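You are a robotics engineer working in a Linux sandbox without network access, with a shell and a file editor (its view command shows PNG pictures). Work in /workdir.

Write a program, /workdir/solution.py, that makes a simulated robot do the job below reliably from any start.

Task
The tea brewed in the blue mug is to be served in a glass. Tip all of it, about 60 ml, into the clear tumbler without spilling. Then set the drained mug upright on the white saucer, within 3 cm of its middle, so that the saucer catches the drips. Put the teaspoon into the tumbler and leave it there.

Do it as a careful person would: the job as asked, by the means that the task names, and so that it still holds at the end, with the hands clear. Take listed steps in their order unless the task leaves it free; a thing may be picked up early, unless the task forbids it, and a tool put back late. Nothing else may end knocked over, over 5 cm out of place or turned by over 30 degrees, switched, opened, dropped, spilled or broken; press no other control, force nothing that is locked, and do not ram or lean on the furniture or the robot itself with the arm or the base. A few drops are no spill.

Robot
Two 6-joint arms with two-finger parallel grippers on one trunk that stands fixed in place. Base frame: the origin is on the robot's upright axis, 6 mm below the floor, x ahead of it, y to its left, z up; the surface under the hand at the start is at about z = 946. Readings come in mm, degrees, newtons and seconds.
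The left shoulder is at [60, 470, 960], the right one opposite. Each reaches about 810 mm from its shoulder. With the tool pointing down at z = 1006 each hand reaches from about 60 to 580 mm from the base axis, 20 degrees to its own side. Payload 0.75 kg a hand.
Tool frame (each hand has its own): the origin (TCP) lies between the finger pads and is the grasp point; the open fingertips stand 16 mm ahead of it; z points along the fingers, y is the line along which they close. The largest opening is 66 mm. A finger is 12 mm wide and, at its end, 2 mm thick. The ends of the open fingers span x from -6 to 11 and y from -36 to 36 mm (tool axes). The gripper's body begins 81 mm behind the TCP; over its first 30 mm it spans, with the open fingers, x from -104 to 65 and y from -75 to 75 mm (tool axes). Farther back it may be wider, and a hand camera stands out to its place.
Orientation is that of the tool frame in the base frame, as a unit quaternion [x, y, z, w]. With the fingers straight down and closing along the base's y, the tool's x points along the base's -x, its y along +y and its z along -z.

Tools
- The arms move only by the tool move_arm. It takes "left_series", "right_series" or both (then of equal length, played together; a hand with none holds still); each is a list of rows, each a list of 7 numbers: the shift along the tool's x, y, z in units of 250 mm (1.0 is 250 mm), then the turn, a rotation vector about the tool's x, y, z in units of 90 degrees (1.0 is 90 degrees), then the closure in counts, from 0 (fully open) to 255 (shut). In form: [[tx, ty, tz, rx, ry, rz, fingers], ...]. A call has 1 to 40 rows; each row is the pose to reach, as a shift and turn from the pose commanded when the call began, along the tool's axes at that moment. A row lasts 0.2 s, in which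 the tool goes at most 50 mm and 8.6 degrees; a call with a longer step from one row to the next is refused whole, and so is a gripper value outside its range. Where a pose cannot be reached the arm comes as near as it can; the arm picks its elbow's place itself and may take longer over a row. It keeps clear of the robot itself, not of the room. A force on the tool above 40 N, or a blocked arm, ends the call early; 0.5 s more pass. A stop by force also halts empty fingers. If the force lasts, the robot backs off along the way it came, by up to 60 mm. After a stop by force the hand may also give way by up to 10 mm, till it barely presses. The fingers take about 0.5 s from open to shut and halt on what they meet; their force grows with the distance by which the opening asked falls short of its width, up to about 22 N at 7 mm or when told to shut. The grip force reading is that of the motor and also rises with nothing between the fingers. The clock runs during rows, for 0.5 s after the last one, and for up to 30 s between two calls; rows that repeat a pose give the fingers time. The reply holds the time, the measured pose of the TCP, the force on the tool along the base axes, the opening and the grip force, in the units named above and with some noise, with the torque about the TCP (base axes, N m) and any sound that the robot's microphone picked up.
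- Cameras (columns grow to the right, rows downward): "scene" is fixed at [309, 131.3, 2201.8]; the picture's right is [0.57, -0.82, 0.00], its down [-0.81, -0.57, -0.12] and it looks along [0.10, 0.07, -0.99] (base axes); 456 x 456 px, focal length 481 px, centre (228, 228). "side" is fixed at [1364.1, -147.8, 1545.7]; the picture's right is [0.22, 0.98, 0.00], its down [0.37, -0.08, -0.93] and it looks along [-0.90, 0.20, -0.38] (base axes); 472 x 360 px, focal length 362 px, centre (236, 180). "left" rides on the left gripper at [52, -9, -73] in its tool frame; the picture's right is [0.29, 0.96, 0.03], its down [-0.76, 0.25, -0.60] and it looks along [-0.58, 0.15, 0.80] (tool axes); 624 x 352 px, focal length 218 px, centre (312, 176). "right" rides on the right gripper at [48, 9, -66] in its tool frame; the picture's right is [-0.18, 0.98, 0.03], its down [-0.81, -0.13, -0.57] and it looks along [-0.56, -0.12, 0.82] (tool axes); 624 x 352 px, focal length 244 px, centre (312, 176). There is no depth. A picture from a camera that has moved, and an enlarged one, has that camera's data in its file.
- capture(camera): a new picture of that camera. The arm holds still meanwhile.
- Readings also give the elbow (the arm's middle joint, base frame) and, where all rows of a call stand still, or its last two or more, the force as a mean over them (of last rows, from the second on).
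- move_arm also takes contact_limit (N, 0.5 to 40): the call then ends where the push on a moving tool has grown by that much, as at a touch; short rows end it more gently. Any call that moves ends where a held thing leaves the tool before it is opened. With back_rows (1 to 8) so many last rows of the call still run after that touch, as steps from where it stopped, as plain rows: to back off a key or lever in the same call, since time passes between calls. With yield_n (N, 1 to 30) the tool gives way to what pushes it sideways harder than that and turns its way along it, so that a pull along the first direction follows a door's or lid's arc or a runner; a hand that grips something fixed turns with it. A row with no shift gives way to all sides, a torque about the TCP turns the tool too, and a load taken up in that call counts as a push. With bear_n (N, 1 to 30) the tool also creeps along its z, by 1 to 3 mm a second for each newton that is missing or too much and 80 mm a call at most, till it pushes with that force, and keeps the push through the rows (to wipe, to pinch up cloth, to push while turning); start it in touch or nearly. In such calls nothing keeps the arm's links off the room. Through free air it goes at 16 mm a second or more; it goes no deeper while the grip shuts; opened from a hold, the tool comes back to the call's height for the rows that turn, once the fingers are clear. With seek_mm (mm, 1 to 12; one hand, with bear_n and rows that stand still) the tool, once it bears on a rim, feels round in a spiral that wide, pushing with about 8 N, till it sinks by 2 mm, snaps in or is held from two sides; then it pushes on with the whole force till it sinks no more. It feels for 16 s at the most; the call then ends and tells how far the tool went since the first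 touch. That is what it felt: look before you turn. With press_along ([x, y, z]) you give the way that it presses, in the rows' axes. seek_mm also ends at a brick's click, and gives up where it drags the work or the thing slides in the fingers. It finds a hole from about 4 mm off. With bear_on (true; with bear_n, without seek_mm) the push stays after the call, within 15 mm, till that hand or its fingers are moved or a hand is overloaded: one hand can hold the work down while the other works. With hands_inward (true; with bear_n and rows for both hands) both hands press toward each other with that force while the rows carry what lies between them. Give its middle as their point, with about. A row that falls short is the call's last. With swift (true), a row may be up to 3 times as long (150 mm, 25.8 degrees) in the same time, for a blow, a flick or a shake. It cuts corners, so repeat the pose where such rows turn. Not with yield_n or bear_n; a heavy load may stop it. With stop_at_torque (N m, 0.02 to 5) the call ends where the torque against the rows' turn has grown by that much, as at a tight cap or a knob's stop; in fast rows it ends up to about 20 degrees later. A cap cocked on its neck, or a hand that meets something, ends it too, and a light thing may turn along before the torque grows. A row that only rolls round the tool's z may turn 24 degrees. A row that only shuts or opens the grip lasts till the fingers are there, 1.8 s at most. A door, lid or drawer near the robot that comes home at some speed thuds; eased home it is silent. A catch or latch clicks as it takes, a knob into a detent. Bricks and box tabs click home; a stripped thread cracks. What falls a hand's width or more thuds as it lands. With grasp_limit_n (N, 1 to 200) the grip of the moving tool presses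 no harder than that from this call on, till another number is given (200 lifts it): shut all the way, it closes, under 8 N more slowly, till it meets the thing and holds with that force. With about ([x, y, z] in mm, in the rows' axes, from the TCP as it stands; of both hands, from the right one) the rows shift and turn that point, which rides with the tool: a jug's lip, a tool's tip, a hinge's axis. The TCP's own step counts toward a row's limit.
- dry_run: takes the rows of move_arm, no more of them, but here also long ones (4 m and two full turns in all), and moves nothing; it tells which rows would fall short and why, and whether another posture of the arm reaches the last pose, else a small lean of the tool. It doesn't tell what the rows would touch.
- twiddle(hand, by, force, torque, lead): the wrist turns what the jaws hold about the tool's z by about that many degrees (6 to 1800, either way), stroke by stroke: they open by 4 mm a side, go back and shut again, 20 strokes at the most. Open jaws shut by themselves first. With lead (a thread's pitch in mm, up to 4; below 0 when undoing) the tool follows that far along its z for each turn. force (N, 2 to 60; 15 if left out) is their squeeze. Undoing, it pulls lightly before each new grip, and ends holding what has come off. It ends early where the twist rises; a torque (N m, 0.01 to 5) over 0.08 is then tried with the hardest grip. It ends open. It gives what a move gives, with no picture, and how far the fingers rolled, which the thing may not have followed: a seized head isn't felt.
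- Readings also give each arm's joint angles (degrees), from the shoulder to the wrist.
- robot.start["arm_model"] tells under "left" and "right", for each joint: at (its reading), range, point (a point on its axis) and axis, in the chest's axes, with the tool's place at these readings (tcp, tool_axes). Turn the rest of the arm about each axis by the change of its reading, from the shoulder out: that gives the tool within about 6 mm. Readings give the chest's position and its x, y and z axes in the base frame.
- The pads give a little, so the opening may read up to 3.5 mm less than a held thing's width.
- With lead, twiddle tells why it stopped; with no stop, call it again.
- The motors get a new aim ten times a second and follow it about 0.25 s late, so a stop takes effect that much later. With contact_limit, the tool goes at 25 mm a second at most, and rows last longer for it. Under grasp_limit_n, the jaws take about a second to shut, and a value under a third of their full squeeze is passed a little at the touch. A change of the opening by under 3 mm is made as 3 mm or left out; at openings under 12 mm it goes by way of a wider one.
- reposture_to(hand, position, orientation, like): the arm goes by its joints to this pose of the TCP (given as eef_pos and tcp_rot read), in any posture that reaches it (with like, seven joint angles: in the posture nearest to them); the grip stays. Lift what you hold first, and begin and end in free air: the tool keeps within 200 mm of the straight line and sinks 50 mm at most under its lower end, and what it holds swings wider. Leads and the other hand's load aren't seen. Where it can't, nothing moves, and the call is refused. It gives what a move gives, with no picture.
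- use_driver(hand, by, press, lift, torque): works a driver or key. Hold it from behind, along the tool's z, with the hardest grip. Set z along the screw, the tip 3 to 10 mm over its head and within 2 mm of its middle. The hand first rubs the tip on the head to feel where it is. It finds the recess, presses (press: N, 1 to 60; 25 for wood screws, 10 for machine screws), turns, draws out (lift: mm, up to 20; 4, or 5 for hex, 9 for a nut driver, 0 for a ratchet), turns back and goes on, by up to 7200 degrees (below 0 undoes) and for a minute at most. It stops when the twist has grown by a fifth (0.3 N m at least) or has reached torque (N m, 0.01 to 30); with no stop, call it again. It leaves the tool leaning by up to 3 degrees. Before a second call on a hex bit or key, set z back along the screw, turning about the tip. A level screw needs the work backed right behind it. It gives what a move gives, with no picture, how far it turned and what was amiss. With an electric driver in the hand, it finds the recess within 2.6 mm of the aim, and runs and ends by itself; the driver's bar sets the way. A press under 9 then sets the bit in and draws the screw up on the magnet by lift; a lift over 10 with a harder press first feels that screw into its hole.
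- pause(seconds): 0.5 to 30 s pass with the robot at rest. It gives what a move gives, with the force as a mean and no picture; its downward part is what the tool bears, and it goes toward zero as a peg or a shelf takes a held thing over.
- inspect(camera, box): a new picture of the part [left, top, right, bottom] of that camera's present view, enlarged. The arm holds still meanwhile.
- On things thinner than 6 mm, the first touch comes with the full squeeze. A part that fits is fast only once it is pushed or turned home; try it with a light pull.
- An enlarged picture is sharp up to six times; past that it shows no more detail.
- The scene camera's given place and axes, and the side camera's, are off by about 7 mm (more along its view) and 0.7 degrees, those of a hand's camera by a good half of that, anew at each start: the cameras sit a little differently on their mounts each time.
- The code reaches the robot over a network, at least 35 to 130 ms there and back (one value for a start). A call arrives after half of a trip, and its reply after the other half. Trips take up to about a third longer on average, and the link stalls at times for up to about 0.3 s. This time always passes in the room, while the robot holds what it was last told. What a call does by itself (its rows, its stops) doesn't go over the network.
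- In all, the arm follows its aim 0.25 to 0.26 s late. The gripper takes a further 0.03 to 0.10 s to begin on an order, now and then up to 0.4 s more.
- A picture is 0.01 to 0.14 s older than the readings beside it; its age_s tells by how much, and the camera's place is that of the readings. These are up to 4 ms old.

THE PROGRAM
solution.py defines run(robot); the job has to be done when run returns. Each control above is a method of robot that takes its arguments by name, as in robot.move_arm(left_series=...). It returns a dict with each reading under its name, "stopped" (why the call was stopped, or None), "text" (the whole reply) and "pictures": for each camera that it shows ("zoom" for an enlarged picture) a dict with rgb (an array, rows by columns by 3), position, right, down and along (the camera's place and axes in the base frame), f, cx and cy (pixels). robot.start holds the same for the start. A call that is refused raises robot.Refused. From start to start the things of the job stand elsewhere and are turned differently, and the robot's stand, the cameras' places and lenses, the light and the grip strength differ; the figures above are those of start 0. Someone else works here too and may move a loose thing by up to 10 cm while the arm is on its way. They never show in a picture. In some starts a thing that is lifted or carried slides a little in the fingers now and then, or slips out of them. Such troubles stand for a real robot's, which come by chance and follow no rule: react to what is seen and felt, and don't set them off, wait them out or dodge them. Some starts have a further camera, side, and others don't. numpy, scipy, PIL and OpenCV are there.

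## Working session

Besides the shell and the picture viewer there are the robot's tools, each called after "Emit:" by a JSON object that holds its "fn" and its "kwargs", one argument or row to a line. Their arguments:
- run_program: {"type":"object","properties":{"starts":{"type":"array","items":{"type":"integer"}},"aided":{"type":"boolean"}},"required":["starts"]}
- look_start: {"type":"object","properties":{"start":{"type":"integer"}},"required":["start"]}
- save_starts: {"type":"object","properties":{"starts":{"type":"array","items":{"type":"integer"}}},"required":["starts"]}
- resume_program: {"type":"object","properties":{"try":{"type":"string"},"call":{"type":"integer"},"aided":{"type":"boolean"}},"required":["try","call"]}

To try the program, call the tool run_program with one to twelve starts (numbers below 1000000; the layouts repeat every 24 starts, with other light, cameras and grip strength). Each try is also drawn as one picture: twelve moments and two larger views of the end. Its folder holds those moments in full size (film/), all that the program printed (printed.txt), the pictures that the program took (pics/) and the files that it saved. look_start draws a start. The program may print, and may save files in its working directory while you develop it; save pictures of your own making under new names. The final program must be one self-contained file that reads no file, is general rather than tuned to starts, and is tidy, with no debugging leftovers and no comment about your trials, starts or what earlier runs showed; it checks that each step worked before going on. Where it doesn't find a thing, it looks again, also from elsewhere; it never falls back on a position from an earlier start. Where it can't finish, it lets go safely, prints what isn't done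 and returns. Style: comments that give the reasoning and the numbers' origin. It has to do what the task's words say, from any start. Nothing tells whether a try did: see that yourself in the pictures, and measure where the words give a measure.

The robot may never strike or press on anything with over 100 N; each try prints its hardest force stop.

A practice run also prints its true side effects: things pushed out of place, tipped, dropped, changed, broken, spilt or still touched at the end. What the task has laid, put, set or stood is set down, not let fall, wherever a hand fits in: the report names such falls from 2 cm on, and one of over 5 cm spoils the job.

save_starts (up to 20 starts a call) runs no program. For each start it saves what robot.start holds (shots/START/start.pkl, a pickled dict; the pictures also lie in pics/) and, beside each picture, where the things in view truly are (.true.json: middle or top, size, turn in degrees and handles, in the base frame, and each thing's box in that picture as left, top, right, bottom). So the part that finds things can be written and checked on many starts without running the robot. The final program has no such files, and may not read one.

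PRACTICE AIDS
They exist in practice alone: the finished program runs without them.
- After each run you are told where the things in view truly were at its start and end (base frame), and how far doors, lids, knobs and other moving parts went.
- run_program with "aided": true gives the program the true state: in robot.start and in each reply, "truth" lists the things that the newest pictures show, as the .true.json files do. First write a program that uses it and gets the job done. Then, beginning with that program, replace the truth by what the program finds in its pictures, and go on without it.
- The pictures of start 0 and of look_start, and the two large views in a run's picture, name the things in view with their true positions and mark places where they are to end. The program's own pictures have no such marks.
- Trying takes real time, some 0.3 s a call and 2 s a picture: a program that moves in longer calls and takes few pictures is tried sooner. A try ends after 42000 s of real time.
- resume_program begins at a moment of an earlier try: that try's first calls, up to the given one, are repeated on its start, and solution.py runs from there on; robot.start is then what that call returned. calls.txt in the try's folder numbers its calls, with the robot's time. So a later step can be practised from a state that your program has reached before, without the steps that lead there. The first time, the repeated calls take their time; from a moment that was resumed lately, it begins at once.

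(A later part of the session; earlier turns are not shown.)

```bash
cd /workdir && cat src/p5_plan*
```

```text
# ---------------------------------------------------------------- grips and goals
# tool, entry: the tool's pose in the thing's frame when it holds it, and when the open jaws go in.
# widths: what the jaws read when they hold it. serves: whether the job can be done in this grip;
# the others only move the thing to a better place.
Grip = namedtuple('Grip', 'name tool entry opening widths dislike serves')
Hold = namedtuple('Hold', 'arm branch grip')
# paths: the ways to choose from, each a row of the thing's poses that begins in free air.
Goal = namedtuple('Goal', 'paths dislike lets_go rights_itself')

CARRY = 45.0    # things are carried just high enough to pass over the saucer
LOOSE = 16.0    # an opening in which a handle is just free
EMPTY = 0.6     # shut jaws that read less than this hold nothing


def mug_grips():
    def through(radius, height, depth, yaw, pitch):
        return shift(radius, 0, height) @ turn('z', yaw) @ turn('y', 90 + pitch) @ shift(*(depth * UP - TIP))

    grips = []
    for side, pitch, skew in itertools.product((90, -90), (18, 26, 34), (-20, -10, 0, 10, 20)):
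        # From the side, one finger through the handle: the bow then bears on both edges of that
        # finger and cannot pivot. The finger goes in where the loop leaves it 6 mm all round, and
        # rises to the bow's crest. A steeper wedge fills the loop sooner, so it goes less deep.
        # Taken askew, the mug turns square to the jaws as it lifts.
        depth = 17 - 0.2 * (pitch - 18)
        tool, entry = through(71.5, 55, depth, side, pitch), through(71.5, 49, depth - 4, side + skew, pitch)
        dislike = (skew / 17) ** 2 + ((pitch - 20) / 20) ** 2
        grips.append(Grip('mug', tool, entry, 24.0, (5.0, 16.0), dislike, True))
    for around, side, pitch in itertools.product(range(60, 301, 30), (90, -90), (50, 65, 80)):
        # By the wall from above.
        tool = turn('z', around) @ through(MUG_R - 2.5, MUG_H - 6, 24, side, pitch)
        grips.append(Grip('mug', tool, tool, 32.0, (EMPTY, 16.0), 1.5 + ((85 - pitch) / 45) ** 2, False))
    return grips


def spoon_grips():
    grips = []
    # By the handle's edges, from where it stands 6 mm high; nearer its end the tips get no purchase.
    # Slanted jaws have one tip in the air, so they need the neck, which stands higher still.
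    spots = [(-23, 0)] + [(-8, roll) for roll in (-14, 0, 14)] + [(6, roll) for roll in (-42, -28, 28, 42)]
    for (x, roll), yaw, lean, skew in itertools.product(spots, (0, 180), range(-42, 57, 14), (-25, 0, 25)):
        spot = shift(x, 0, np.interp(x, SPOON[:, 0], SPOON[:, 2]) - 1)
        slant = turn('x', roll) @ turn('y', 180 - lean) @ turn('z', yaw) @ shift(*-TIP)
        lowest = min(apply(spot @ slant, finger_corners(side, LOOSE, 1))[:, 2].min() for side in (-1, 1))
        slant = slant @ shift(z=-lowest / slant[2, 2])
        # Leaning, a fingertip stands on one corner, which counts the more the lower the handle is.
        dislike = (roll / 40) ** 2 + (lean / (6 * spot[2, 3] + 8)) ** 4 + (skew / 30) ** 2
        grips.append(Grip('spoon', spot @ slant, spot @ turn('z', skew) @ slant, 28.0, (EMPTY, 11.0), dislike, True))
    return grips


GRIPS = {'mug': mug_grips(), 'spoon': spoon_grips()}

# Balls (x, y, z, radius) that cover a carried thing, and upright cylinders (x, radius, top) that
# cover a standing one.
CARRIED = {'mug': np.array([(*26 * heading(a)[:2], z, 16) for a in np.arange(0, 360, 45.0) for z in (14, 81)]
                           + [(0, 0, MUG_H / 2, MUG_R)]),
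           'spoon': np.array([(-60, 0, 3, 10), (0, 0, 9, 8), (30, 0, 8, 14), (56, 0, 8, 14)], float)}
STANDING = {'mug': [(0, MUG_R, MUG_H), (62, 16, 86)], 'glass': [(0, GLASS_R, GLASS_H)],
            'saucer': [(0, SAUCER_R, SAUCER_H)], 'spoon': [(-47, 24, 8), (0, 24, 14), (47, 24, 14)]}

# The pour as (tilt, lip short of the glass's axis, lip above its rim). 60 ml reach the lip at about
# 67 degrees and 90 ml at 60, so the lip is in place by 55. It stays as low as 15 mm between the
# mug's wall and the rim allow, and short of the middle because the stream arcs forward.
POUR = np.array([(0, 70, 48), (15, 60, 47), (30, 44, 45), (45, 24, 42), (55, 14, 37), (65, 12, 29),
                 (75, 12, 23), (88, 10, 18), (100, 8, 16), (112, 6, 16)], float)


def pouring(glass):
    """From any side of the glass, over the lip opposite the handle or a little beside it."""
    tilt, short, above = POUR.T
    lips = np.array([shift(-x, 0, GLASS_H + z) for x, z in zip(short, above)]) @ turn('y', tilt)
    choices = list(itertools.product(range(0, 360, 10), (-30, -15, 0, 15, 30)))
    paths = [standing(glass[:3, 3], way) @ lips @ shift(-MUG_R, 0, -MUG_H) @ turn('z', 180 + beside)
             for way, beside in choices]
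    return Goal(np.array(paths), np.array([(beside / 60) ** 2 for _, beside in choices]), False, False)


def setting_down(places, dislike=0.0):
    above = places.copy()
    above[:, 2, 3] = TABLE + CARRY
    return Goal(np.stack([above, places], 1), dislike, True, True)


def onto_saucer(saucer):
    return setting_down(shift(z=SAUCER_FLOOR) @ saucer @ turn('z', np.arange(0, 360, 10.0)))


def into_glass(glass):
    """Bowl first down the middle, then leaning toward the rim on which it is to rest."""
    choices = list(itertools.product(range(0, 360, 15), (-20, 20), (2, 10, 22)))
    tip = shift(-SPOON_HALF, 0, -SPOON[-1, 2])
    paths = [[standing(glass[:3, 3], way) @ shift(-x * np.sign(lean), 0, z) @ turn('y', 90 + share * lean) @ tip
              for x, z, share in ((3, GLASS_H + 35, 0.4), (3, GLASS_H, 0.4), (8, 45, 0.5), (15, GLASS_FLOOR + gap, 1))]
             for way, lean, gap in choices]
    # Leaning away from the hand, it sinks out of the jaws by itself. It is let go above the floor
    # only where the fingers would otherwise come too near the rim.
    return Goal(np.array(paths), np.array([0.5 * (lean > 0) + (gap / 14) ** 2 for _, lean, gap in choices]),
                True, False)


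# ---------------------------------------------------------------- planning
def shortfall(value, least, ample):
    """0 where the value is ample, 3 at the least that is safe, and infinite a quarter of the way beyond."""
    share = np.maximum((ample - value) / (ample - least), 0)
    return np.where(share > 1.25, np.inf, share ** 2 + 2 * share ** 8)


def overhead(arm, tools):
    """The tool poses raised clear of everything, and drawn in till the wrist is 540 mm from the shoulder."""
    out = tools.copy()
    out[..., 2, 3] = np.maximum(out[..., 2, 3], TABLE + 240)
    wrist = out[..., :3, 3] - HAND * out[..., :3, 2] - arm.shoulder
    excess = np.hypot(wrist[..., 0], wrist[..., 1]) - np.sqrt(np.maximum(540 ** 2 - wrist[..., 2] ** 2, 200 ** 2))
    out[..., :3, 3] -= np.maximum(excess, 0)[..., None] * heading(bearing(wrist))
    return out


def way_in(arm, tools):
    """Stations on the way to a grip: overhead, two for looking, 45 mm before the thing, and at it."""
    near = tools @ shift(z=-45)
    # A level hand has to come down behind the thing. A steep one is above it already, and with the
    # arm stretched it has to give way toward the shoulder as it rises.
    level = np.hypot(tools[..., 0, 2], tools[..., 1, 2])[..., None, None] ** 4
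    back = near + level * (shift(z=15) @ tools @ shift(z=-85) - near)
    top = overhead(arm, back)
    second = back + 0.15 * (1 - level) * (top - back)
    return np.stack([top, back + 0.42 * (top - back), second, near, tools], -3)


def as_gripped(grip, place):
    """The thing's pose once it has turned square to the jaws."""
    return place @ placed(grip.entry, grip.tool) @ inv(grip.tool)


class Planner:
    """Chooses among grips and paths by cost: the sum of what each lacks in margin."""

    REGRIP = 3.0    # cost of having to set the thing down and take it anew

    def __init__(self, table, arms):
        self.table, self.arms = table, arms
        self.failed = []    # holds that did not work

    def gaps(self, balls, radii, arm, but):
        """Least distance, for each path, between the balls and all that stands on the table."""
        cylinders = [(*(place @ shift(x))[:2, 3], radius, top, name == 'glass')
                     for name, place in self.table.places.items() if name != but for x, radius, top in STANDING[name]]
        cylinders += [(*other.rest[:2, 3], 110.0, 600.0, False) for other in self.arms if other is not arm]
        gap = np.inf
        for x, y, radius, top, hollow in cylinders + [(*other, False) for other in self.table.others]:
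            beside = np.hypot(balls[..., 0] - x, balls[..., 1] - y) - radius
            beside = np.abs(beside) if hollow else np.maximum(beside, 0)
            gap = np.minimum(gap, (np.hypot(beside, np.maximum(balls[..., 2] - TABLE - top, 0)) - radii).min((1, 2)))
        return gap

    def cost(self, hold, tools, lifted=False, swept=False, opening=LOOSE):
        """Cost of each row of tool poses. lifted: the thing's weight is on the hand. swept: the
        thing itself has to keep clear of the others too."""
        arm, branch, grip = hold
        q = arm.joints(tools, branch)
        low, high = q.min(1).T, q.max(1).T
        # The joints' ranges, less some degrees. With the elbow under 40, friction reads as a force
        # that stops the arm; with the wrist straight, its two rolling joints whirl.
        cost = (shortfall(high[1], 67, 58) + 2 * shortfall(low[2], 42, 64) + shortfall(high[2], 160, 145)
                + shortfall((branch * q[..., 4]).min(1), 11, 25) + shortfall(low[4], -99, -88)
                + shortfall(high[4], 120, 110) + shortfall(np.abs(q[..., [3, 5]]).max((1, 2)), 165, 145))
        cost += shortfall(sag(q, float(lifted and grip.name == 'mug'))[0].max(1), arm.strength, arm.strength - 0.2)
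        cost[(np.abs(np.diff(q, axis=1)) > 90).any((1, 2))] = np.inf
        able = np.isfinite(cost)
        if not able.any():
            return cost
        tools, q = tools[able], q[able]
        hand = hand_balls(opening)
        body = hand[:, 3] > 12
        elbow = arm.shoulder + (turn('z', q[..., 0]) @ turn('y', q[..., 1] + CRANK))[..., None, :3, 2] * UPPER_ARM
        forearm = elbow + np.linspace(0, 0.85, 6)[:, None] * (apply(tools, -HAND * UP[None]) - elbow)
        balls = apply(tools, hand[:, :3])
        # The fingers are what the cameras aim, so they do with 5 mm less margin than the rest.
        gap = np.minimum(self.gaps(balls, hand[:, 3] - 5 * ~body, arm, grip.name),
                         self.gaps(forearm, 38.0, arm, grip.name))
        if swept:
            thing = CARRIED[grip.name]
            gap = np.minimum(gap, self.gaps(apply(tools @ inv(grip.tool), thing[:, :3]), thing[:, 3], arm, grip.name))
        floor = (balls[:, :, body, 2] - hand[body, 3]).min((1, 2)) - TABLE
        cost[able] += 2 * shortfall(gap, 6, 26) + shortfall(floor, 8, 22)
        return cost

    def entry_cost(self, hold, places, leaving=False):
        """Cost of reaching for the thing at each place, or of leaving it there."""
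        grip = hold.grip
        way = way_in(hold.arm, places @ (placed(grip.tool, grip.entry) if leaving else grip.entry))
        parts = np.arange(3)[:, None, None] / 3
        between = way[:, :-1, None] + parts * np.diff(way, axis=1)[:, :, None]
        tools = np.concatenate([between.reshape(len(way), -1, 4, 4), way[:, -1:]], 1)
        return self.cost(hold, tools, opening=LOOSE if leaving else grip.opening)

    def goal_cost(self, hold, goal):
        cost = goal.dislike + self.cost(hold, goal.paths @ hold.grip.tool, lifted=True)
        able = np.isfinite(cost)
        if goal.lets_go and able.any():
            cost[able] += 0.5 * self.entry_cost(hold, goal.paths[able, -1], leaving=True)
        return cost

    def lift_off(self, hold, place):
        """Cost, last pose on the table and first pose in the air. At full stretch the shoulder cannot
        raise the mug, so from there it is first drawn nearer on the table."""
        inward = bearing(hold.arm.shoulder - place[:3, 3])
        choices = list(itertools.product((0, 15, 30, 50, 75), (0, -30, 30, -60, 60), (0, 25)))
        parts = np.linspace(0, 1, 4)
        slides = np.array([[shift(*part * far * heading(inward + aside)) for part in parts]
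                           for far, aside, _ in choices]) @ place
        lifts = np.array([[shift(*part * (CARRY * UP + slant * heading(inward + aside))) for part in parts]
                          for _, aside, slant in choices]) @ slides[:, -1:]
        far, tool = np.array(choices)[:, 0], hold.grip.tool
        cost = (np.where(far > 0, 0.2 + far / 200 + 0.3 * self.cost(hold, slides[:, 1:] @ tool, swept=True), 0)
                + 0.5 * self.cost(hold, lifts @ tool, lifted=True)
                + 0.2 * self.cost(hold, lifts[:, 2:] @ tool, swept=True))
        k = np.argmin(cost)
        return cost[k], slides[k, -1], lifts[k, -1]

    def route(self, hold, start, end):
        """Cost and corners of the best way for the held thing: straight, round the glass or over it."""
        middle = nudged(start, twist_between(start, end) / 2)
        ways = [[end]]
        for around, radius in itertools.product(np.arange(0, 360, 45.0), (130, 230)):
            corner = middle.copy()
            corner[:2, 3] = (self.table.places['glass'][:3, 3] + radius * heading(around))[:2]
            ways.append([corner, end])
        ways.append([shift(z=max(TABLE + MUG_H + 30 - pose[2, 3], 1)) @ pose for pose in (start, end)] + [end])
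        best = np.inf, None
        for way in ways:
            poses = sampled([start] + way, 20, 6)
            steps = np.diff(poses[:, :3, 3], axis=0)
            swing = np.linalg.norm(twist_between(start, end)[3:])
            effort = (np.linalg.norm(steps, axis=1).sum() + 4 * np.abs(steps[:, 2]).sum() + 2 * swing) / 2000
            lack = self.cost(hold, poses[None, 1:] @ hold.grip.tool, lifted=True, swept=True)[0]
            best = min(best, (0.5 * lack + effort, way), key=first)
            if lack < 0.1:
                break
        return best

    def onward(self, hold, start, goals, bound=np.inf):
        """Cost, route and path for the first goal, chosen with an eye to the later ones."""
        costs = self.goal_cost(hold, goals[0])
        # A path that begins near the present pose is the likelier to be reachable from it.
        paths = goals[0].paths
        turns = np.linalg.norm(paths[:, 0, :3, :3] - start[:3, :3], axis=(1, 2))
        best = bound, None, None
        for tried, k in enumerate(np.argsort(costs + 0.1 * turns)[:30]):
            if costs[k] >= best[0] or (tried >= 4 and best[1]):
                break
            cost, way = self.route(hold, start, paths[k, 0])
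            cost += costs[k]
            if goals[1:] and cost < best[0]:
                cost += self.onward(hold, paths[k, 0], goals[1:], self.REGRIP)[0]
            if cost < best[0]:
                best = cost, way, paths[k]
        return best

    def holds(self, name, serving):
        return [Hold(arm, branch, grip) for arm in self.arms for branch in (1, -1)
                for grip in GRIPS[name] if grip.serves or not serving]

    def dislike(self, hold):
        """A hold that failed is liked less, and so are others of that arm at the same spot."""
        alike = [0.7 + 0.7 * (other.grip is hold.grip) for other in self.failed
                 if other.arm is hold.arm and apart(other.grip.tool, hold.grip.tool) < 7]
        return hold.grip.dislike + sum(alike)

    def outlook(self, hold, goals):
        """The least that the goals can cost in this hold, leaving the routes aside."""
        costs = [self.goal_cost(hold, goal).min() for goal in goals]
        return self.dislike(hold) + costs[0] + np.minimum(costs[1:], self.REGRIP).sum()

    def best_hold(self, name, place, goals, serving=True):
        """Cost and hold in which to take the thing from that place to the goals; None if there is none."""
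        entries = [(self.entry_cost(hold, place[None])[0], hold) for hold in self.holds(name, serving)]
        ranked = sorted(((entry + self.outlook(hold, goals), entry + self.dislike(hold), hold)
                         for entry, hold in entries if np.isfinite(entry)), key=first)
        best = np.inf, None
        for tried, (least, spent, hold) in enumerate(ranked):
            if least >= best[0] or (tried >= 6 and best[1]):
                break
            lift, _, lifted = self.lift_off(hold, as_gripped(hold.grip, place))
            cost, way, _ = self.onward(hold, lifted, goals, best[0] - spent)
            if way and spent + lift + cost < best[0]:
                best = spent + lift + cost, hold
        return best

    def bare_places(self, name):
        grid = itertools.product(range(340, 720, 40), range(-640, 680, 40))
        places = np.concatenate([shift(x, y, TABLE) @ turn('z', np.arange(0, 360, 30.0)) for x, y in grid])
        for x, radius, _ in STANDING[name]:
            places = places[self.table.room((places @ shift(x))[:, :3, 3]) > radius + 25]
        return places

    def better_places(self, name, goals):
        """The goal of setting the thing down on bare table from where the goals can be reached."""
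        places = self.bare_places(name)
        worth = np.full(len(places), np.inf)
        for arm in self.arms:
            outlooks = [(self.outlook(hold, goals), hold) for hold in self.holds(name, True) if hold.arm is arm]
            for outlook, hold in sorted(outlooks, key=first)[:6]:
                worth = np.minimum(worth, outlook + self.entry_cost(hold, places))
        distance = np.linalg.norm(places[:, :2, 3] - self.table.places[name][:2, 3], axis=1)
        return setting_down(places, 2 * worth + distance / 1000)
```

```bash
cd /workdir && cat src/p6_job*
```

```text
# ---------------------------------------------------------------- handling a thing
Plan = namedtuple('Plan', 'cost way path righting')


class Hands:
    """Takes, carries and sets down one thing at a time."""

    def __init__(self, table, planner):
        self.table, self.planner = table, planner
        self.hold = None
        self.aloft = False      # whether the held thing has been lifted to its carrying height
        self.righting = 1.0     # the share of the slip's turn that the hand makes up for

    def actual(self):
        """The hold as it is, with the slip."""
        arm, _, grip = self.hold
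        turned, sits = (arm.slip(share * arm.error) @ inv(grip.tool) for share in (self.righting, 1.0))
        return self.hold._replace(grip=grip._replace(tool=inv(placed(turned, sits))))

    def carried(self):
        """Where the held thing is believed to be."""
        return self.hold.arm.pose @ inv(self.actual().grip.tool)

    def plan(self, goals):
        """The best plan for the held thing. Righting it fully can put the hand's camera on the table,
        so it may be set down aslant; it then comes upright by itself."""
        plans = []
        slip = np.linalg.norm(self.hold.arm.error[12:])
        for self.righting in (0.0, 0.5, 1.0) if goals[0].rights_itself else (1.0,):
            cost, way, path = self.planner.onward(self.actual(), self.carried(), goals)
            plans.append(Plan(cost + ((1 - self.righting) * slip / 12) ** 2, way, path, self.righting))
        return min(plans, key=first)

    def set_out(self, plan):
        self.righting = plan.righting
        self.carry(plan.way)

    # ------------------------------------------------------------ looking
    def sight_ahead(self, arm, name):
        """Correct the arm by a thing on the table that its camera shows. Returns whether it did."""
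        view, look, place = arm.view(), LOOKS[name], self.table.places[name]
        self.table.confirm(name)
        sight = view.trace(look[0], place)[0].mean(0) - view.pose[:3, 3]
        reach = 8 + 3 * arm.scatter()
        depths = np.linspace(-0.7, 0.7, 7) * reach
        guess = view.search(look, [shift(*(d * unit(sight))) @ place for d in depths],
                            reach * view.f / np.linalg.norm(sight), 2.0)[0][1]
        fit = view.fit(look, guess, [8, 8, 8, 3, 3, 4], 6)
        if fit.in_view < 0.2 or fit.support < {'mug': 0.55, 'spoon': 0.45}[name]:
            return False
        believed = arm.pose
        arm.learn(lambda error: believed @ inv(arm.links(error)[2]) @ place, fit, view, [0.7, 0.7, 0.7, 1.5, 1.5, 2])
        return True

    def sight_mug(self):
        """Correct arm and slip by where the overhead camera shows the held mug. Returns the picture."""
        arm, _, grip = self.hold

        def expect(error):
            return arm.links(error)[2] @ arm.slip(error) @ inv(grip.tool)

        pose = believed = expect(arm.error)
        view = self.table.zoom((pose @ shift(z=60))[:3, 3], 120, arm)
        # The glaze is 0.3 and more bluer than the table. Shadows reach 0.2, and the dark fingers 0.45.
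        blue, dark = view.excess('blue'), view.excess('dark')
        likeness = np.clip((blue - 0.23) / 0.12, -1, 1) * ((dark < 0.6) | (blue < 0.03) | (blue > 0.47))
        pivot = shift(*grip.tool[:3, 3])
        for reach, angles in ((20, (range(-24, 25, 8), range(-16, 17, 8), (-10, 0, 10))),
                              (6, [(-4, 0, 4)] * 2 + [range(-8, 9, 4)]), (4, [(-2, 0, 2)] * 3)):
            turned = [pose @ nudged(pivot, np.array([0, 0, 0, *a])) @ inv(pivot) for a in itertools.product(*angles)]
            pose = view.cover(likeness, mug_patches, turned, reach, believed)[1]
        # Counted from the rim's middle, a tilt leaves the plainest edges where they are.
        rim = shift(z=MUG_H)
        fit = view.fit(counted_from(rim, LOOKS['mug']), pose @ rim, [5, 5, 5, 2, 2, 3], 3)
        if fit.in_view > 0.35 and fit.support > 0.45:
            # A foot that hides under the rim gives no edge, but the filled shape has shown the tilt.
            fit.information[3:, 3:] += (np.eye(3) - np.outer(pose[:3, 2], pose[:3, 2])) / 4.0 ** 2
            arm.allow_slip([1.5, 0.5, 1.5, 2, 3, 2])
            arm.learn(lambda error: expect(error) @ rim, fit, view, [1, 1, 1, 1.5, 1.5, 2])
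        return view

    def sight_fingers(self, arm):
        """Correct the arm by where the overhead camera shows its fingers."""
        view = self.table.zoom(arm.pose[:3, 3], 90, arm)
        # They are about 1.0 darker than the table, the tea 0.5.
        likeness = np.clip((view.excess('dark') - 0.7) / 0.15, -1, 1)
        turned = [nudged(arm.pose, np.array([0, 0, 0, 0, 0, yaw])) for yaw in range(-8, 9, 2)]
        agreement, pose = view.cover(likeness, finger_patches(arm.width), turned, 35, arm.pose)
        if agreement > 0.5:
            # This gives their place across the line of sight to about 3 mm, and nothing else.
            sight = unit((pose - view.pose)[:3, 3])
            information = np.pad(np.eye(3) - np.outer(sight, sight), (0, 3)) / 3.0 ** 2
            arm.learn(lambda error: arm.links(error)[2], Fit(pose, information, 1.0, agreement), view, np.ones(6))

    # ------------------------------------------------------------ acting
    def approach(self, hold):
        """Bring the open jaws to 30 mm before the grip, looking on the way. Returns the pose ahead."""
        arm, branch, grip = hold
        top, high, low, near, entry = way_in(arm, self.table.places[grip.name] @ grip.entry)
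        arm.way_back = []
        arm.swing_to(top, branch)
        arm.way_back = [top]
        seen = False
        for station in (high, low, near, entry @ shift(z=-30)):
            arm.go([station], 70.0)
            arm.way_back.insert(0, station)
            # From afar one good look will do. Close by, a thing that isn't seen may have been moved.
            seen = self.sight_ahead(arm, grip.name) or (seen and station is low)
            if not seen and station is not high:
                raise Trouble(f'the {arm.side} hand does not see the {grip.name} where it should be')
            if station is low:
                arm.set_opening(grip.opening)
        return entry

    def take(self, hold):
        arm, _, grip = hold
        entry = self.approach(hold)
        place = as_gripped(grip, self.table.places[grip.name])
        if grip.name == 'spoon':
            # The handle is 3 mm high, so the tips have to be on the table. Slanted jaws leave it as they close.
            arm.settle(shift(z=12) @ entry, 1.5)
            arm.touch_down(shift(z=12) @ entry)
            arm.set_opening(LOOSE)
            arm.touch_down(shift(z=arm.pose[2, 3] - entry[2, 3]) @ entry)
            arm.error[8] += np.clip(entry[2, 3] - arm.pose[2, 3], -5, 5)
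        else:
            arm.settle(entry @ shift(z=-26), 1.5)
            arm.go([entry], 30.0)
            arm.opening = LOOSE
            arm.go([place @ grip.tool], 15.0, touching=True)
        arm.set_opening(0.0)
        arm.wait(0.5)
        if not grip.widths[0] < arm.width < grip.widths[1]:
            width = arm.width
            arm.set_opening(grip.opening)
            raise Trouble(f'the jaws shut to {width:.1f} mm, which is not the {grip.name}')
        self.hold, self.righting = hold, 1.0
        balls = CARRIED[grip.name]
        arm.cargo = np.c_[apply(inv(grip.tool), balls[:, :3]), balls[:, 3]]
        arm.allow_slip([2, 1, 2, 6, 6, 6], anew=True)
        self.lift(place)

    def lift(self, place):
        arm, _, grip = self.hold
        _, drawn, lifted = self.planner.lift_off(self.hold, place)
        if apart(drawn, place) > 1:
            self.carry([drawn], 25.0, touching=True)
        arm.bear(float(grip.name == 'mug'))
        self.carry([lifted], 40.0)
        if self.carried()[2, 3] < lifted[2, 3] - 12:
            raise Trouble(f'the {arm.side} arm does not get the {grip.name} up')
        self.aloft = True
        if grip.name == 'mug':
            self.sight_mug()
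            self.carry([lifted], 40.0)

    def carry(self, poses, speed=90.0, spin=25.0, touching=False):
        arm, _, grip = self.actual()
        arm.go(np.asarray(poses) @ grip.tool, speed, spin, touching)
        if arm.width < EMPTY:
            raise Trouble(f'the {grip.name} has slipped out of the jaws')

    def set_down(self, place):
        arm, _, grip = self.actual()
        above = shift(z=12) @ place @ grip.tool
        arm.settle(above, 2.0, 40.0)
        arm.touch_down(above)
        self.let_go()

    def let_go(self):
        arm, _, grip = self.hold
        self.aloft = False
        # The arm would spring up by the weight that it no longer bears.
        arm.bear(0.0)
        out = arm.pose
        if grip.name == 'mug' and grip.serves:
            # The hand goes along as the mug comes upright on its foot. Under the bow's crest the
            # finger has no room to open, so it also slides to the loop's middle.
            slant = np.radians(tilt_of(out @ arm.slip(arm.error) @ inv(grip.tool)))
            out = self.carried() @ grip.tool @ inv(arm.slip(self.righting * arm.error))
            out = shift(z=-8.5 - MUG_FOOT_R * np.sin(slant) * (1 - self.righting)) @ out @ shift(z=-5)
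            arm.squeeze = 3.0
            arm.go([out], 10.0, touching=True)
            arm.set_opening(arm.width + 3.5)
        for _ in range(3):
            arm.set_opening(LOOSE + 2)
            arm.go([out @ shift(z=-45)], 30.0)
            # Jaws that shut on nothing show that the thing has stayed behind.
            arm.set_opening(0.0)
            if arm.width < EMPTY:
                self.forget(way_in(arm, out)[2::-1])
                arm.retire()
                return
            arm.set_opening(LOOSE)
            out = shift(z=out[2, 3] - arm.pose[2, 3] - 4) @ arm.pose
            arm.go([out], 15.0, touching=True)
        raise Trouble(f'the {grip.name} does not come off the fingers')

    def forget(self, way_back):
        """Note that the hand is empty."""
        arm = self.hold.arm
        arm.bear(0.0)
        arm.squeeze, arm.cargo, arm.way_back = FIRM, np.zeros((0, 4)), list(way_back)
        self.hold, self.aloft = None, False

    def put_aside(self, plan):
        if not plan.way:
            raise Trouble(f'there is no way on with the {self.hold.grip.name}')
        self.set_out(plan)
        if self.hold.grip.name == 'mug':
            self.sight_mug()
        self.set_down(plan.path[-1])

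    def recover(self, again):
        """After trouble, bring a held thing to where it is safe. again: that did not help last time."""
        arm, _, grip = self.hold
        if arm.width < EMPTY:
            back = arm.pose @ shift(z=-35)
            self.forget([back, overhead(arm, back)])
        elif not self.aloft:
            if arm.load:
                # The shoulder may be weaker than was thought; the next plan asks less of it.
                arm.strength -= 0.08
            if not arm.opening:
                arm.touch_down(arm.pose)
            self.let_go()
        elif again or grip.name == 'spoon':
            arm.go([shift(z=max(TABLE + 220 - arm.pose[2, 3], 0)) @ arm.pose, overhead(arm, arm.pose)], 50.0)
        else:
            self.carry([shift(z=max(TABLE + CARRY - self.carried()[2, 3], 0)) @ self.carried()], 40.0)


# ---------------------------------------------------------------- the job
Step = namedtuple('Step', 'text thing target goal action done')


def tea_shows(view, vessel):
    """How much browner than the picture as a whole a vessel's inside is. The line of sight through
    the axis at half height passes the rim and meets the tea wherever the vessel stands."""
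    brown = view.shade('brown')
    spots = [(x, y, 55.0) for x in range(-8, 9, 2) for y in range(-8, 9, 2)]
    return float(np.median(values_at(brown, view.project(apply(vessel, np.array(spots))))) - np.median(brown))


def spoon_shows(before, now):
    """Whether a bar has come to lie across the glass between two fits of it. The spoon rests with
    its tip in the corner of the floor and its handle on the rim opposite, 36 degrees from upright."""
    handle = np.linspace((0, 0, 48), (54, 0, 120), 30)
    lines = apply(turn('z', np.arange(0, 360, 3.0)), handle)
    colours = [values_at(cv2.GaussianBlur(np.log(fit.view.rgb.astype(np.float32) + 12), (0, 0), 1.5),
                         fit.view.project(apply(fit.pose, lines))) for fit in (before, now)]
    change = colours[1] - colours[0]
    shares = (np.abs(change - np.median(change, (0, 1))).max(2) > 0.1).mean(1)
    return float(shares.max() - np.median(shares))


class Job:
    ROUNDS, PATIENCE = 24, 6    # steps, detours and retries in all, and troubles in a row

    def __init__(self, robot):
        self.robot = robot
        self.arms = [Arm(robot, side) for side in ('left', 'right')]
        self.table = Table(robot, self.arms)
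        self.planner = Planner(self.table, self.arms)
        self.hands = Hands(self.table, self.planner)
        self.unseen = list(LOOKS)
        self.pours, self.drained = 0, False
        self.without_spoon, self.spoon_in_glass = None, False
        self.steps = [
            Step('tip the tea into the tumbler', 'mug', 'glass', pouring, self.pour, lambda: self.drained),
            Step('set the mug on the saucer', 'mug', 'saucer', onto_saucer, self.stand_on_saucer, self.on_saucer),
            Step('put the spoon into the tumbler', 'spoon', 'glass', into_glass, self.put_in_glass,
                 lambda: self.spoon_in_glass)]

    # ------------------------------------------------------------ finding the things
    def search(self, views):
        for name in list(self.unseen):
            if name == 'spoon' and self.without_spoon and 'glass' not in self.unseen:
                self.spoon_in_glass = spoon_shows(self.without_spoon, self.table.fits['glass']) > 0.3
            if name == 'spoon' and self.spoon_in_glass:
                self.table.places.pop(name, None)
                self.unseen.remove(name)
            elif self.table.find(name, views):
                self.unseen.remove(name)

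    def survey(self):
        """Find all things anew. What isn't found may lie under an arm, so then the arms swing to
        either side, and all other cameras help to look."""
        table, hold = self.table, self.hands.hold
        self.unseen = [name for name in LOOKS if not hold or name != hold.grip.name]
        table.whole = table.capture('scene')
        self.search([table.whole])
        if self.unseen:
            tops = [overhead(arm, arm.pose) for arm in self.arms]
            for outward in (40, -30):
                for arm, top in zip(self.arms, tops):
                    swing = standing(arm.shoulder, outward * np.sign(arm.shoulder[1])) @ shift(*-arm.shoulder)
                    if outward > 0 or not hold:
                        arm.way_back = []
                        arm.go([top, swing @ top], 80.0)
                self.search([table.capture(camera) for camera in ('scene', 'side')
                             if camera in self.robot.start['pictures']] + [arm.view() for arm in self.arms])
                if not self.unseen:
                    break
            self.retire()
        if table.places and not table.bare:
            table.level()
        if table.places and not hold:
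            table.chart()

    def retire(self):
        for arm in self.arms:
            if not self.hands.hold or arm is not self.hands.hold.arm:
                arm.retire()

    # ------------------------------------------------------------ the steps
    def pour(self, path):
        hands = self.hands
        try:
            # Up to 55 degrees nothing runs out; till then the aim is checked and mended.
            for stations in (path[:1], path[1:4], path[4:5]):
                hands.carry(stations, 60.0, 15.0)
                hands.sight_mug()
                self.table.confirm('glass')
            hands.carry(path[4:], 20.0, 5.0)
            hands.hold.arm.wait(5.0)
            self.pours += 1
        finally:
            if hands.hold.arm.width > EMPTY:
                passed = max(np.sum(POUR[:, 0] < tilt_of(hands.carried())), 1)
                hands.carry(path[:passed][::-1], 60.0, 20.0)
        view = hands.sight_mug()
        # Tea reads about 0.7 and the wet floor under 0.4. If it is still there, it is tipped once more.
        self.drained = tea_shows(view, hands.carried()) < 0.5 or self.pours >= 2

    def stand_on_saucer(self, path):
        for station in (path[0], shift(z=20) @ path[-1]):
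            self.hands.carry([station], 40.0)
            self.hands.sight_mug()
            self.table.confirm('saucer')
        self.hands.set_down(path[-1])

    def on_saucer(self):
        """The task allows 30 mm; 8 of them are kept for the error of the measurement."""
        places = self.table.places
        held = self.hands.hold and self.hands.hold.grip.name == 'mug'
        return not held and not {'mug', 'saucer'} & set(self.unseen) and apart(places['mug'], places['saucer']) < 22

    def put_in_glass(self, path):
        hands = self.hands
        self.without_spoon = self.table.fits['glass']
        for station in path[:2]:
            hands.carry([station], 50.0)
            hands.sight_fingers(hands.hold.arm)
            self.table.confirm('glass')
        hands.carry(path[1:], 30.0)
        hands.let_go()

    def advance(self, steps):
        """Do the first of the steps, or move its thing to where it can be done."""
        step, hands, planner, places = steps[0], self.hands, self.planner, self.table.places
        name = step.thing
        for needed in (name, step.target):
            if needed in self.unseen:
                raise Trouble(f'the {needed} is not to be seen')
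        goals = [s.goal(places[s.target]) for s in steps if s.thing == name and s.target in places]
        if not hands.hold:
            cost, hold = planner.best_hold(name, places[name], goals)
            if cost > planner.REGRIP:
                detour, mover = planner.best_hold(name, places[name], [planner.better_places(name, goals)], False)
                hold = mover if detour + planner.REGRIP < cost else hold
            if not hold:
                raise Trouble(f'no hand can reach the {name}')
            # It stays on this list unless it works.
            planner.failed.append(hold)
            hands.take(hold)
            planner.failed.pop()
        plan = hands.plan(goals) if hands.hold.grip.serves else Plan(np.inf, None, None, 1.0)
        if plan.cost > planner.REGRIP:
            detour = hands.plan([planner.better_places(name, goals)])
            if detour.cost + planner.REGRIP <= plan.cost:
                hands.put_aside(detour)
                return
        self.table.confirm(step.target)
        hands.set_out(plan)
        step.action(plan.path)

    def work(self):
        """Go on with the first step that the pictures don't show as done."""
        troubles = 0
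        for _ in range(self.ROUNDS):
            try:
                if troubles and self.hands.hold:
                    self.hands.recover(troubles > 1)
                if troubles or not self.hands.hold:
                    self.retire()
                    self.survey()
                steps = [step for step in self.steps if not step.done()]
                if not steps or troubles >= self.PATIENCE:
                    return
                self.advance(steps)
                troubles = 0
            except (Trouble, self.robot.Refused) as trouble:
                print('Trouble:', trouble)
                troubles += 1

    def leave(self):
        """Set down what is still held, on bare table if there is a way there, and take the hands away."""
        hands = self.hands
        if hands.hold:
            plan = hands.plan([setting_down(self.planner.bare_places(hands.hold.grip.name))])
            if plan.way:
                hands.put_aside(plan)
            else:
                hands.righting = 0.0
                hands.set_down(shift(z=TABLE - hands.carried()[2, 3]) @ upright(hands.carried()))
        self.retire()


def run(robot):
    job = Job(robot)
    for part in (job.work, job.leave):
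        try:
            part()
        except (Trouble, robot.Refused) as trouble:
            print('Trouble:', trouble)
    undone = [step.text for step in job.steps if not step.done()]
    print('Not done: ' + '; '.join(undone) if undone else 'Done.')
```

```bash
cd /workdir && cat src/p2_vision*
```

```text
# ---------------------------------------------------------------- outlines
# An outline function takes the camera's place in the thing's frame. It returns points on the
# edges seen from there, and for each the direction across the edge (square to the line of
# sight) in which the thing's shade (see View.shade) falls.
def across(points, tangents, eye, outward):
    normals = unit(np.cross(tangents, points - eye))
    return normals * np.where(np.sum(normals * outward, 1) < 0, -1, 1)[:, None]


def ring(radius, height, eye, n=60):
    out = heading(np.arange(n) * 360.0 / n)
    points = radius * out + height * UP
    return points, across(points, np.cross(UP, out), eye, out)


def joined(parts):
    return tuple(np.concatenate(column) for column in zip(*parts))


def handle_line(n):
    return np.insert(resampled(HANDLE, n), 1, 0.0, axis=1)


def mug_outline(eye):
    parts = []
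    # The rim is rounded by 2 mm and the foot by 3 mm; each bounds the mug on its own side only.
    for radius, height, fillet, side in ((MUG_R, MUG_H - 2, 2.0, 1), (MUG_FOOT_R, 3.0, 3.0, -1)):
        points, normals = ring(radius - fillet, height, eye)
        seen = side * normals[:, 2] > 0
        parts.append(((points + fillet * normals)[seen], normals[seen]))
    if unit(eye - MUG_H * UP)[2] > 0.3:
        # From above, the blue glaze ends against the white inside.
        points, normals = ring(MUG_R - 1.8, MUG_H, eye)
        parts.append((points, -normals))
    away = np.hypot(eye[0], eye[1])
    flare = MUG_FOOT_R + (MUG_R - MUG_FOOT_R) * eye[2] / MUG_H     # the wall's cone at the eye's height
    if away > flare + 1:
        along = np.linspace(0.1, 0.95, int(3 + 22 * away / np.linalg.norm(eye - MUG_H / 2 * UP)))[:, None]
        for side in (-1, 1):
            out = heading(bearing(eye) + side * np.degrees(np.arccos(flare / away)))
            wall = (MUG_R - MUG_FOOT_R) * out + MUG_H * UP
            points = MUG_FOOT_R * out + along * wall
            parts.append((points, across(points, wall, eye, out)))
    points, normals = joined(parts)

    # Where handle and body overlap in the picture, blue meets blue and there is no edge.
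    line = handle_line(30)
    gaps = np.linalg.norm(np.cross(unit(points - eye)[:, None], line - eye), axis=2)
    free = gaps.min(1) > HANDLE_HALF[1] + 2
    parts = [(points[free], normals[free])]
    tangents = unit(np.gradient(line, axis=0))
    wide = np.array([0.0, 1.0, 0.0])
    thick = np.cross(tangents, wide)
    for side in (-1, 1):
        normals = side * unit(np.cross(tangents, line - eye))
        a, b = HANDLE_HALF[0] * np.sum(normals * thick, 1), HANDLE_HALF[1] * normals[:, 1]
        bulge = HANDLE_HALF[0] * a[:, None] * thick + HANDLE_HALF[1] * b[:, None] * wide
        points = line + bulge / np.hypot(a, b)[:, None]
        sight = unit(points - eye)
        probe = points[:, None] + np.arange(-120, 120, 4.0)[:, None] * sight[:, None]
        on_body = ((np.hypot(probe[..., 0], probe[..., 1]) < MUG_R + 2)
                   & (np.abs(probe[..., 2] - MUG_H / 2) < MUG_H / 2 + 2)).any(1)
        beside = unit(points + 2 * normals - eye)
        on_handle = np.linalg.norm(np.cross(beside[:, None], line - eye), axis=2).min(1) < 5.5
        parts.append((points[~on_body & ~on_handle], normals[~on_body & ~on_handle]))
    return joined(parts)


def glass_outline(eye):
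    """Clear glass shows only its rim, as a dark ring 2.4 mm wide."""
    points, normals = ring(GLASS_R - 2.4, GLASS_H - 1, eye)
    return joined([ring(GLASS_R, GLASS_H - 1, eye), (points, -normals)])


def saucer_outline(eye):
    return ring(SAUCER_R, SAUCER_H, eye, 120)


def spoon_outline(eye):
    parts = []
    for side in (-1, 1):
        points = resampled(SPOON * (1, side, 1), 55)
        tangents = np.gradient(points, axis=0)
        parts.append((points, across(points, tangents, eye, side * np.cross(UP, tangents))))
    return joined(parts)


def finger_corners(side, opening, length):
    """Corners of one finger's end and of its section `length` mm behind it, in the tool frame.

    A finger is a wedge, 9.7 x 1.3 mm at its end. Per mm from there it widens by 0.26 mm to each
    side, its back rises by 0.3 mm and its inner face recedes by 0.05 mm, as the hand cameras show.
    """
    corners = []
    for s in (0.0, length):
        half, inner, outer = 4.85 + 0.26 * s, opening / 2 + 0.05 * s, opening / 2 + 1.3 + 0.3 * s
        corners += [(TIP[0] + x, side * y, TIP[2] - s)
                    for x, y in ((half, inner), (half, outer), (-half, outer), (-half, inner))]
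    return np.array(corners)


def fingers_outline(opening):
    """Outline function for the fingers' last 38 mm, where their edges are straight."""
    edges = [(i, i + 4, 20) for i in range(4)] + [(0, 3, 6), (1, 2, 6)]

    def outline(eye):
        parts = []
        for side in (-1, 1):
            corners = finger_corners(side, opening, 38.0)
            for i, j, n in edges:
                normal = unit(np.cross(corners[j] - corners[i], corners[i] - eye))
                rest = (corners - corners[i]) @ normal
                if rest.max() < 0.05 or rest.min() > -0.05:
                    points = corners[i] + np.linspace(0.08, 0.92, n)[:, None] * (corners[j] - corners[i])
                    parts.append((points, np.tile(-np.sign(rest.sum()) * normal, (n, 1))))
        return joined(parts)
    return outline


# For each thing: its outline, the shade in which it stands out, and the least step of that
# shade that counts as an edge (white china on a pale table gives very little).
LOOKS = {'saucer': (saucer_outline, 'pale', 0.025), 'glass': (glass_outline, 'dark', 0.10),
         'mug': (mug_outline, 'blue', 0.10), 'spoon': (spoon_outline, 'detail', 0.2)}


def mug_patches(eye):
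    """What shows blue of the mug, as convex sets of points to be painted in turn, each with its value."""
    line = handle_line(12)
    bar = np.array([(x, y, z) for x, z in ((3, 3), (3, -3), (-3, 3), (-3, -3)) for y in (-6, 6)])
    patches = [(np.vstack([a + bar, b + bar]), 1) for a, b in zip(line, line[1:])]
    out = heading(np.arange(0, 360, 10.0))
    patches.append((np.vstack([MUG_FOOT_R * out + UP, MUG_R * out + (MUG_H - 1) * UP]), 1))
    return patches + [((MUG_R - 1.8) * out + MUG_H * UP, 0)] * bool(eye[2] > MUG_H)


def finger_patches(opening):
    """Likewise for the dark fingers. The hand behind them is dark too, so it takes a margin of
    10 mm that has to be light to tell where they end."""
    pair = [finger_corners(side, opening, 50.0) for side in (-1, 1)]
    cube = np.array(list(itertools.product((-10, 10), repeat=3)))[:, None]
    root = np.vstack([finger_corners(side, opening, s)[4:] for side in (-1, 1) for s in (55.0, 65.0)])
    patches = [(np.vstack(np.vstack(pair) + cube), -1), (np.vstack(pair), 0), (pair[0], 1), (pair[1], 1),
               (np.vstack(root + cube), 0)]
    return lambda eye: patches


def counted_from(frame, look):
    """The same look with another frame of the thing as its origin."""
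    outline, kind, step = look
    back = inv(frame)

    def moved(eye):
        points, normals = outline(apply(frame, eye[None])[0])
        return apply(back, points), normals @ back[:3, :3].T
    return moved, kind, step


def disc(size):
    return cv2.getStructuringElement(cv2.MORPH_ELLIPSE, (size, size))


def values_at(image, pixels):
    at = np.round(np.clip(pixels, 0, np.array(image.shape[1::-1]) - 1)).astype(int)
    return image[at[..., 1], at[..., 0]]


class Fit:
    """A fitted pose, its information matrix (for twists as in nudged), the share of the outline
    that lies in free view, and the share of that part on which an edge was found."""

    def __init__(self, pose, information, in_view, support):
        self.pose, self.information, self.in_view, self.support = pose, information, in_view, support


class View:
    """A picture with its camera; `hidden` marks the pixels that the robot itself covers."""

    def __init__(self, rgb, pose, f, centre):
        self.rgb, self.pose, self.f, self.centre = np.asarray(rgb), pose, f, np.asarray(centre, float)
        self.hidden = np.zeros(self.rgb.shape[:2], np.uint8)

    @classmethod
    def of(cls, picture):
        pose = shift(*picture['position'])
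        axes = np.stack([picture[k] for k in ('right', 'down', 'along')], 1)
        pose[:3, :3] = Rotation.from_matrix(axes).as_matrix()
        # The given centre counts from the picture's corner, array indices from a pixel's middle.
        return cls(picture['rgb'], pose, picture['f'], (picture['cx'] - 0.5, picture['cy'] - 0.5))

    def local(self, points):
        return (points - self.pose[:3, 3]) @ self.pose[:3, :3]

    def project(self, points):
        p = self.local(points)
        return self.centre + self.f * p[..., :2] / np.maximum(p[..., 2:], 1.0)

    def ray(self, pixel):
        return self.pose[:3, :3] @ np.append((pixel - self.centre) / self.f, 1.0)

    def at_height(self, pixel, z):
        ray = self.ray(pixel)
        return self.pose[:3, 3] + ray * (z - self.pose[2, 3]) / ray[2]

    def from_above(self, low, high, z, grain):
        """The same rays as a camera looking straight down would see them, `grain` mm a pixel at
        height z. In it a level shape looks the same wherever it lies."""
        eye = self.pose[:3, 3]
        x, y = np.meshgrid(np.arange(low[0], high[0], grain), np.arange(high[1], low[1], -grain))
        pixels = self.project(np.stack([x, y, np.full_like(x, z)], -1)).astype(np.float32)
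        rgb = cv2.remap(self.rgb, pixels, None, cv2.INTER_LINEAR, borderMode=cv2.BORDER_REPLICATE)
        view = View(rgb, shift(*eye) @ turn('x', 180), (eye[2] - z) / grain,
                    ((eye[0] - low[0]) / grain, (high[1] - eye[1]) / grain))
        view.hidden = cv2.remap(self.hidden, pixels, None, cv2.INTER_NEAREST, borderValue=1)
        return view

    def shade(self, kind):
        """Logarithms make steps independent of brightness and colour cast; 12 tames the grain."""
        logs = np.log(self.rgb.astype(np.float32) + 12)
        r, g, b = np.moveaxis(logs, 2, 0)
        if kind == 'detail':
            # Polished steel may be lighter or darker than the table, but it is full of sharp detail,
            # which table and shadows lack. Closing fills the smooth spots between.
            sharp = cv2.morphologyEx(cv2.GaussianBlur(logs, (0, 0), 0.7), cv2.MORPH_GRADIENT, disc(3)).mean(2)
            grain = np.median(sharp[self.hidden == 0]) if not self.hidden.all() else 0.0
            sharp = np.clip((sharp - grain) / (0.12 + 2 * grain), 0, 1) ** 1.5 * (self.hidden == 0)
            return cv2.erode(cv2.dilate(sharp, disc(17)), disc(19))
        if kind == 'blue':
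            # Cut off at the table's level, so that the brown tea makes no edge of its own.
            return np.maximum(b - (r + g) / 2, -0.3)
        return {'dark': -(r + g) / 2, 'pale': b, 'brown': r - b}[kind]

    def excess(self, kind):
        """The shade counted from the table's, which fills most of an overhead picture."""
        shade, free = self.shade(kind), self.hidden == 0
        return shade - (np.percentile(shade[free], 40) if free.any() else 0.0)

    def shows(self, pixels, border=3):
        inside = (pixels >= border) & (pixels < np.array(self.hidden.shape[::-1]) - border)
        return inside.all(-1) & (values_at(self.hidden, pixels) == 0)

    def trace(self, outline, pose):
        """The outline at that pose: points in space, their pixels, and normals in the picture."""
        points, normals = outline((inv(pose) @ self.pose)[:3, 3])
        points, normals = apply(pose, points), normals @ pose[:3, :3].T
        pixels = self.project(points)
        return points, pixels, unit(self.project(points + 0.1 * normals) - pixels)

    def slopes(self, kind, step, blur):
        """Direction in which the shade falls at each pixel: of length 1 at edges, near 0 elsewhere.
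        Soft changes, such as a lamp's glare, are taken out first."""
        shade = self.shade(kind)
        shade = cv2.GaussianBlur(shade, (0, 0), blur) - cv2.GaussianBlur(shade, (0, 0), 4 * blur)
        dv, du = np.gradient(shade)
        weight = (self.hidden == 0) / np.sqrt(du ** 2 + dv ** 2 + (0.4 * step / blur) ** 2)
        return np.dstack([-du * weight, -dv * weight]).astype(np.float32)

    def search(self, look, poses, reach, blur, count=1):
        """Slide the outline at each pose over the picture, by up to `reach` pixels each way.
        Returns the best places as (agreement from -1 to 1, pose), best first."""
        outline, kind, step = look
        stride = max(1, int(blur))
        reach = np.broadcast_to(np.asarray(reach, int) // stride * stride, 2)
        size = np.array(self.hidden.shape[::-1])
        field = np.pad(self.slopes(kind, step, blur), [(2 * reach[1],) * 2, (2 * reach[0],) * 2, (0, 0)])
        du, dv = np.ascontiguousarray(np.moveaxis(field, 2, 0))
        best = which = None
        for k, pose in enumerate(poses):
            _, pixels, normals = self.trace(outline, pose)
            score = np.zeros(2 * reach[::-1] // stride + 1, np.float32)
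            for (u, v), (a, b) in zip(np.round(pixels).astype(int) + reach, normals.astype(np.float32)):
                if 0 <= u < size[0] + 2 * reach[0] and 0 <= v < size[1] + 2 * reach[1]:
                    window = np.s_[v:v + 2 * reach[1] + 1:stride, u:u + 2 * reach[0] + 1:stride]
                    score += a * du[window] + b * dv[window]
            score /= len(pixels)
            if best is None:
                best, which = score, np.zeros(score.shape, int)
            which[score > best] = k
            best = np.maximum(best, score)
        found = []
        for _ in range(count):
            v, u = np.unravel_index(np.argmax(best), best.shape)
            pose = poses[which[v, u]]
            depth = self.local(self.trace(outline, pose)[0])[:, 2].mean()
            move = self.pose[:3, :2] @ (np.array([u, v]) * stride - reach) * depth / self.f
            found.append((float(best[v, u]), shift(*move) @ pose))
            cv2.circle(best, (int(u), int(v)), int(40 * self.f / depth / stride), -1.0, -1)
        return found

    def cover(self, likeness, patches, poses, reach, believed):
        """Slide a filled shape at each pose over the picture, by up to `reach` mm each way. likeness
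        runs from -1 to 1 for each pixel. Returns the best place as (agreement from -1 to 1, pose)."""
        scale = self.f / self.local(believed[:3, 3])[2]
        field = cv2.resize((likeness * (self.hidden == 0)).astype(np.float32), None, fx=1 / scale, fy=1 / scale,
                           interpolation=cv2.INTER_AREA)
        found = []
        for pose in poses:
            shape = np.zeros_like(field)
            for points, value in patches((inv(pose) @ self.pose)[:3, 3]):
                corners = 16 * ((self.project(apply(pose, points)) + 0.5) / scale - 0.5)
                cv2.fillConvexPoly(shape, cv2.convexHull(corners.astype(np.int32)), value, shift=4)
            _, score, _, at = cv2.minMaxLoc(cv2.matchTemplate(np.pad(field, reach), shape, cv2.TM_CCORR))
            # Where the picture leaves a turn open, the believed one wins: 10 degrees cost 50 square mm.
            found.append((score - 0.5 * np.sum(twist_between(believed, pose)[3:] ** 2),
                          score / (np.abs(shape[field != 0]).sum() + 100),
                          shift(*self.pose[:3, :2] @ np.subtract(at, reach)) @ pose))
        return max(found, key=first)[1:]

    def edges(self, shade, step, pixels, normals, reach):
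        """Offset along each normal to the best edge within `reach` pixels, and whether there is one."""
        t = np.arange(-reach - 1.5, reach + 1.6, 0.5)
        at = (pixels[:, None] + t[:, None] * normals[:, None]).astype(np.float32)
        values = cv2.remap(shade, at, None, cv2.INTER_LINEAR, borderMode=cv2.BORDER_REPLICATE)
        fall, t = values[:, :-4] - values[:, 4:], t[2:-2]
        peak = (fall[:, 1:-1] >= fall[:, :-2]) & (fall[:, 1:-1] >= fall[:, 2:])
        # Of two like edges the nearer wins.
        k = 1 + np.argmax(peak * fall[:, 1:-1] * (1 - 0.5 * (t[1:-1] / reach) ** 2), 1)
        rows = np.arange(len(k))
        a, b, c = fall[rows, k - 1], fall[rows, k], fall[rows, k + 1]
        offset = t[k] + np.clip(0.25 * (c - a) / np.maximum(2 * b - a - c, 1e-6), -0.25, 0.25)
        return offset, peak[rows, k - 1] & (b > 0.6 * step)

    def fit(self, look, guess, sigma, slack=4.0):
        """Draw the outline onto the picture's edges, from a guess within `slack` mm of them.
        sigma holds how far each part of the twist may plausibly be from the guess."""
        outline, kind, step = look
        shade = cv2.GaussianBlur(self.shade(kind), (0, 0), 0.9)
        prior = np.diag(np.asarray(sigma, float) ** -2)
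        pose, information = guess, np.zeros((6, 6))
        for share in (1, 1, 0.8, 0.65, 0.5, 0.4, 0.3, 0.25, 0.2):
            points, pixels, normals = self.trace(outline, pose)
            free = self.shows(pixels)
            if free.sum() < 12:
                return Fit(guess, np.zeros((6, 6)), 0.0, 0.0)
            points, pixels, normals = points[free], pixels[free], normals[free]
            scale = self.f / self.local(points)[:, 2].mean()
            reach = max(2.5, share * slack * scale)
            offset, found = self.edges(shade, step, pixels, normals, reach)
            pull = np.stack([np.sum((self.project(points + 0.1 * e) - pixels) * normals, 1) / 0.1
                             for e in np.eye(3)], 1)
            jacobian = np.hstack([pull, np.radians(np.cross(points - pose[:3, 3], pull))])
            # Neighbouring points err together, so a whole outline counts as about 20 measurements,
            # each as good as the model (0.3 mm) and the pixel grid allow.
            noise = np.hypot(0.3 * scale, 0.3)
            move = np.zeros(6)
            for _ in range(3):
                miss = (offset - jacobian @ move) / max(1.5 * noise, 0.3 * reach)
                weight = found / (1 + miss ** 2) ** 2 * 20 / len(free) / noise ** 2
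                information = jacobian.T @ (weight[:, None] * jacobian)
                move = np.linalg.solve(information + prior,
                                       jacobian.T @ (weight * offset) - prior @ twist_between(guess, pose))
            pose = nudged(pose, move)
        close = found & (np.abs(offset - jacobian @ move) < 3 * noise)
        return Fit(pose, information, free.mean(), close.mean())
```

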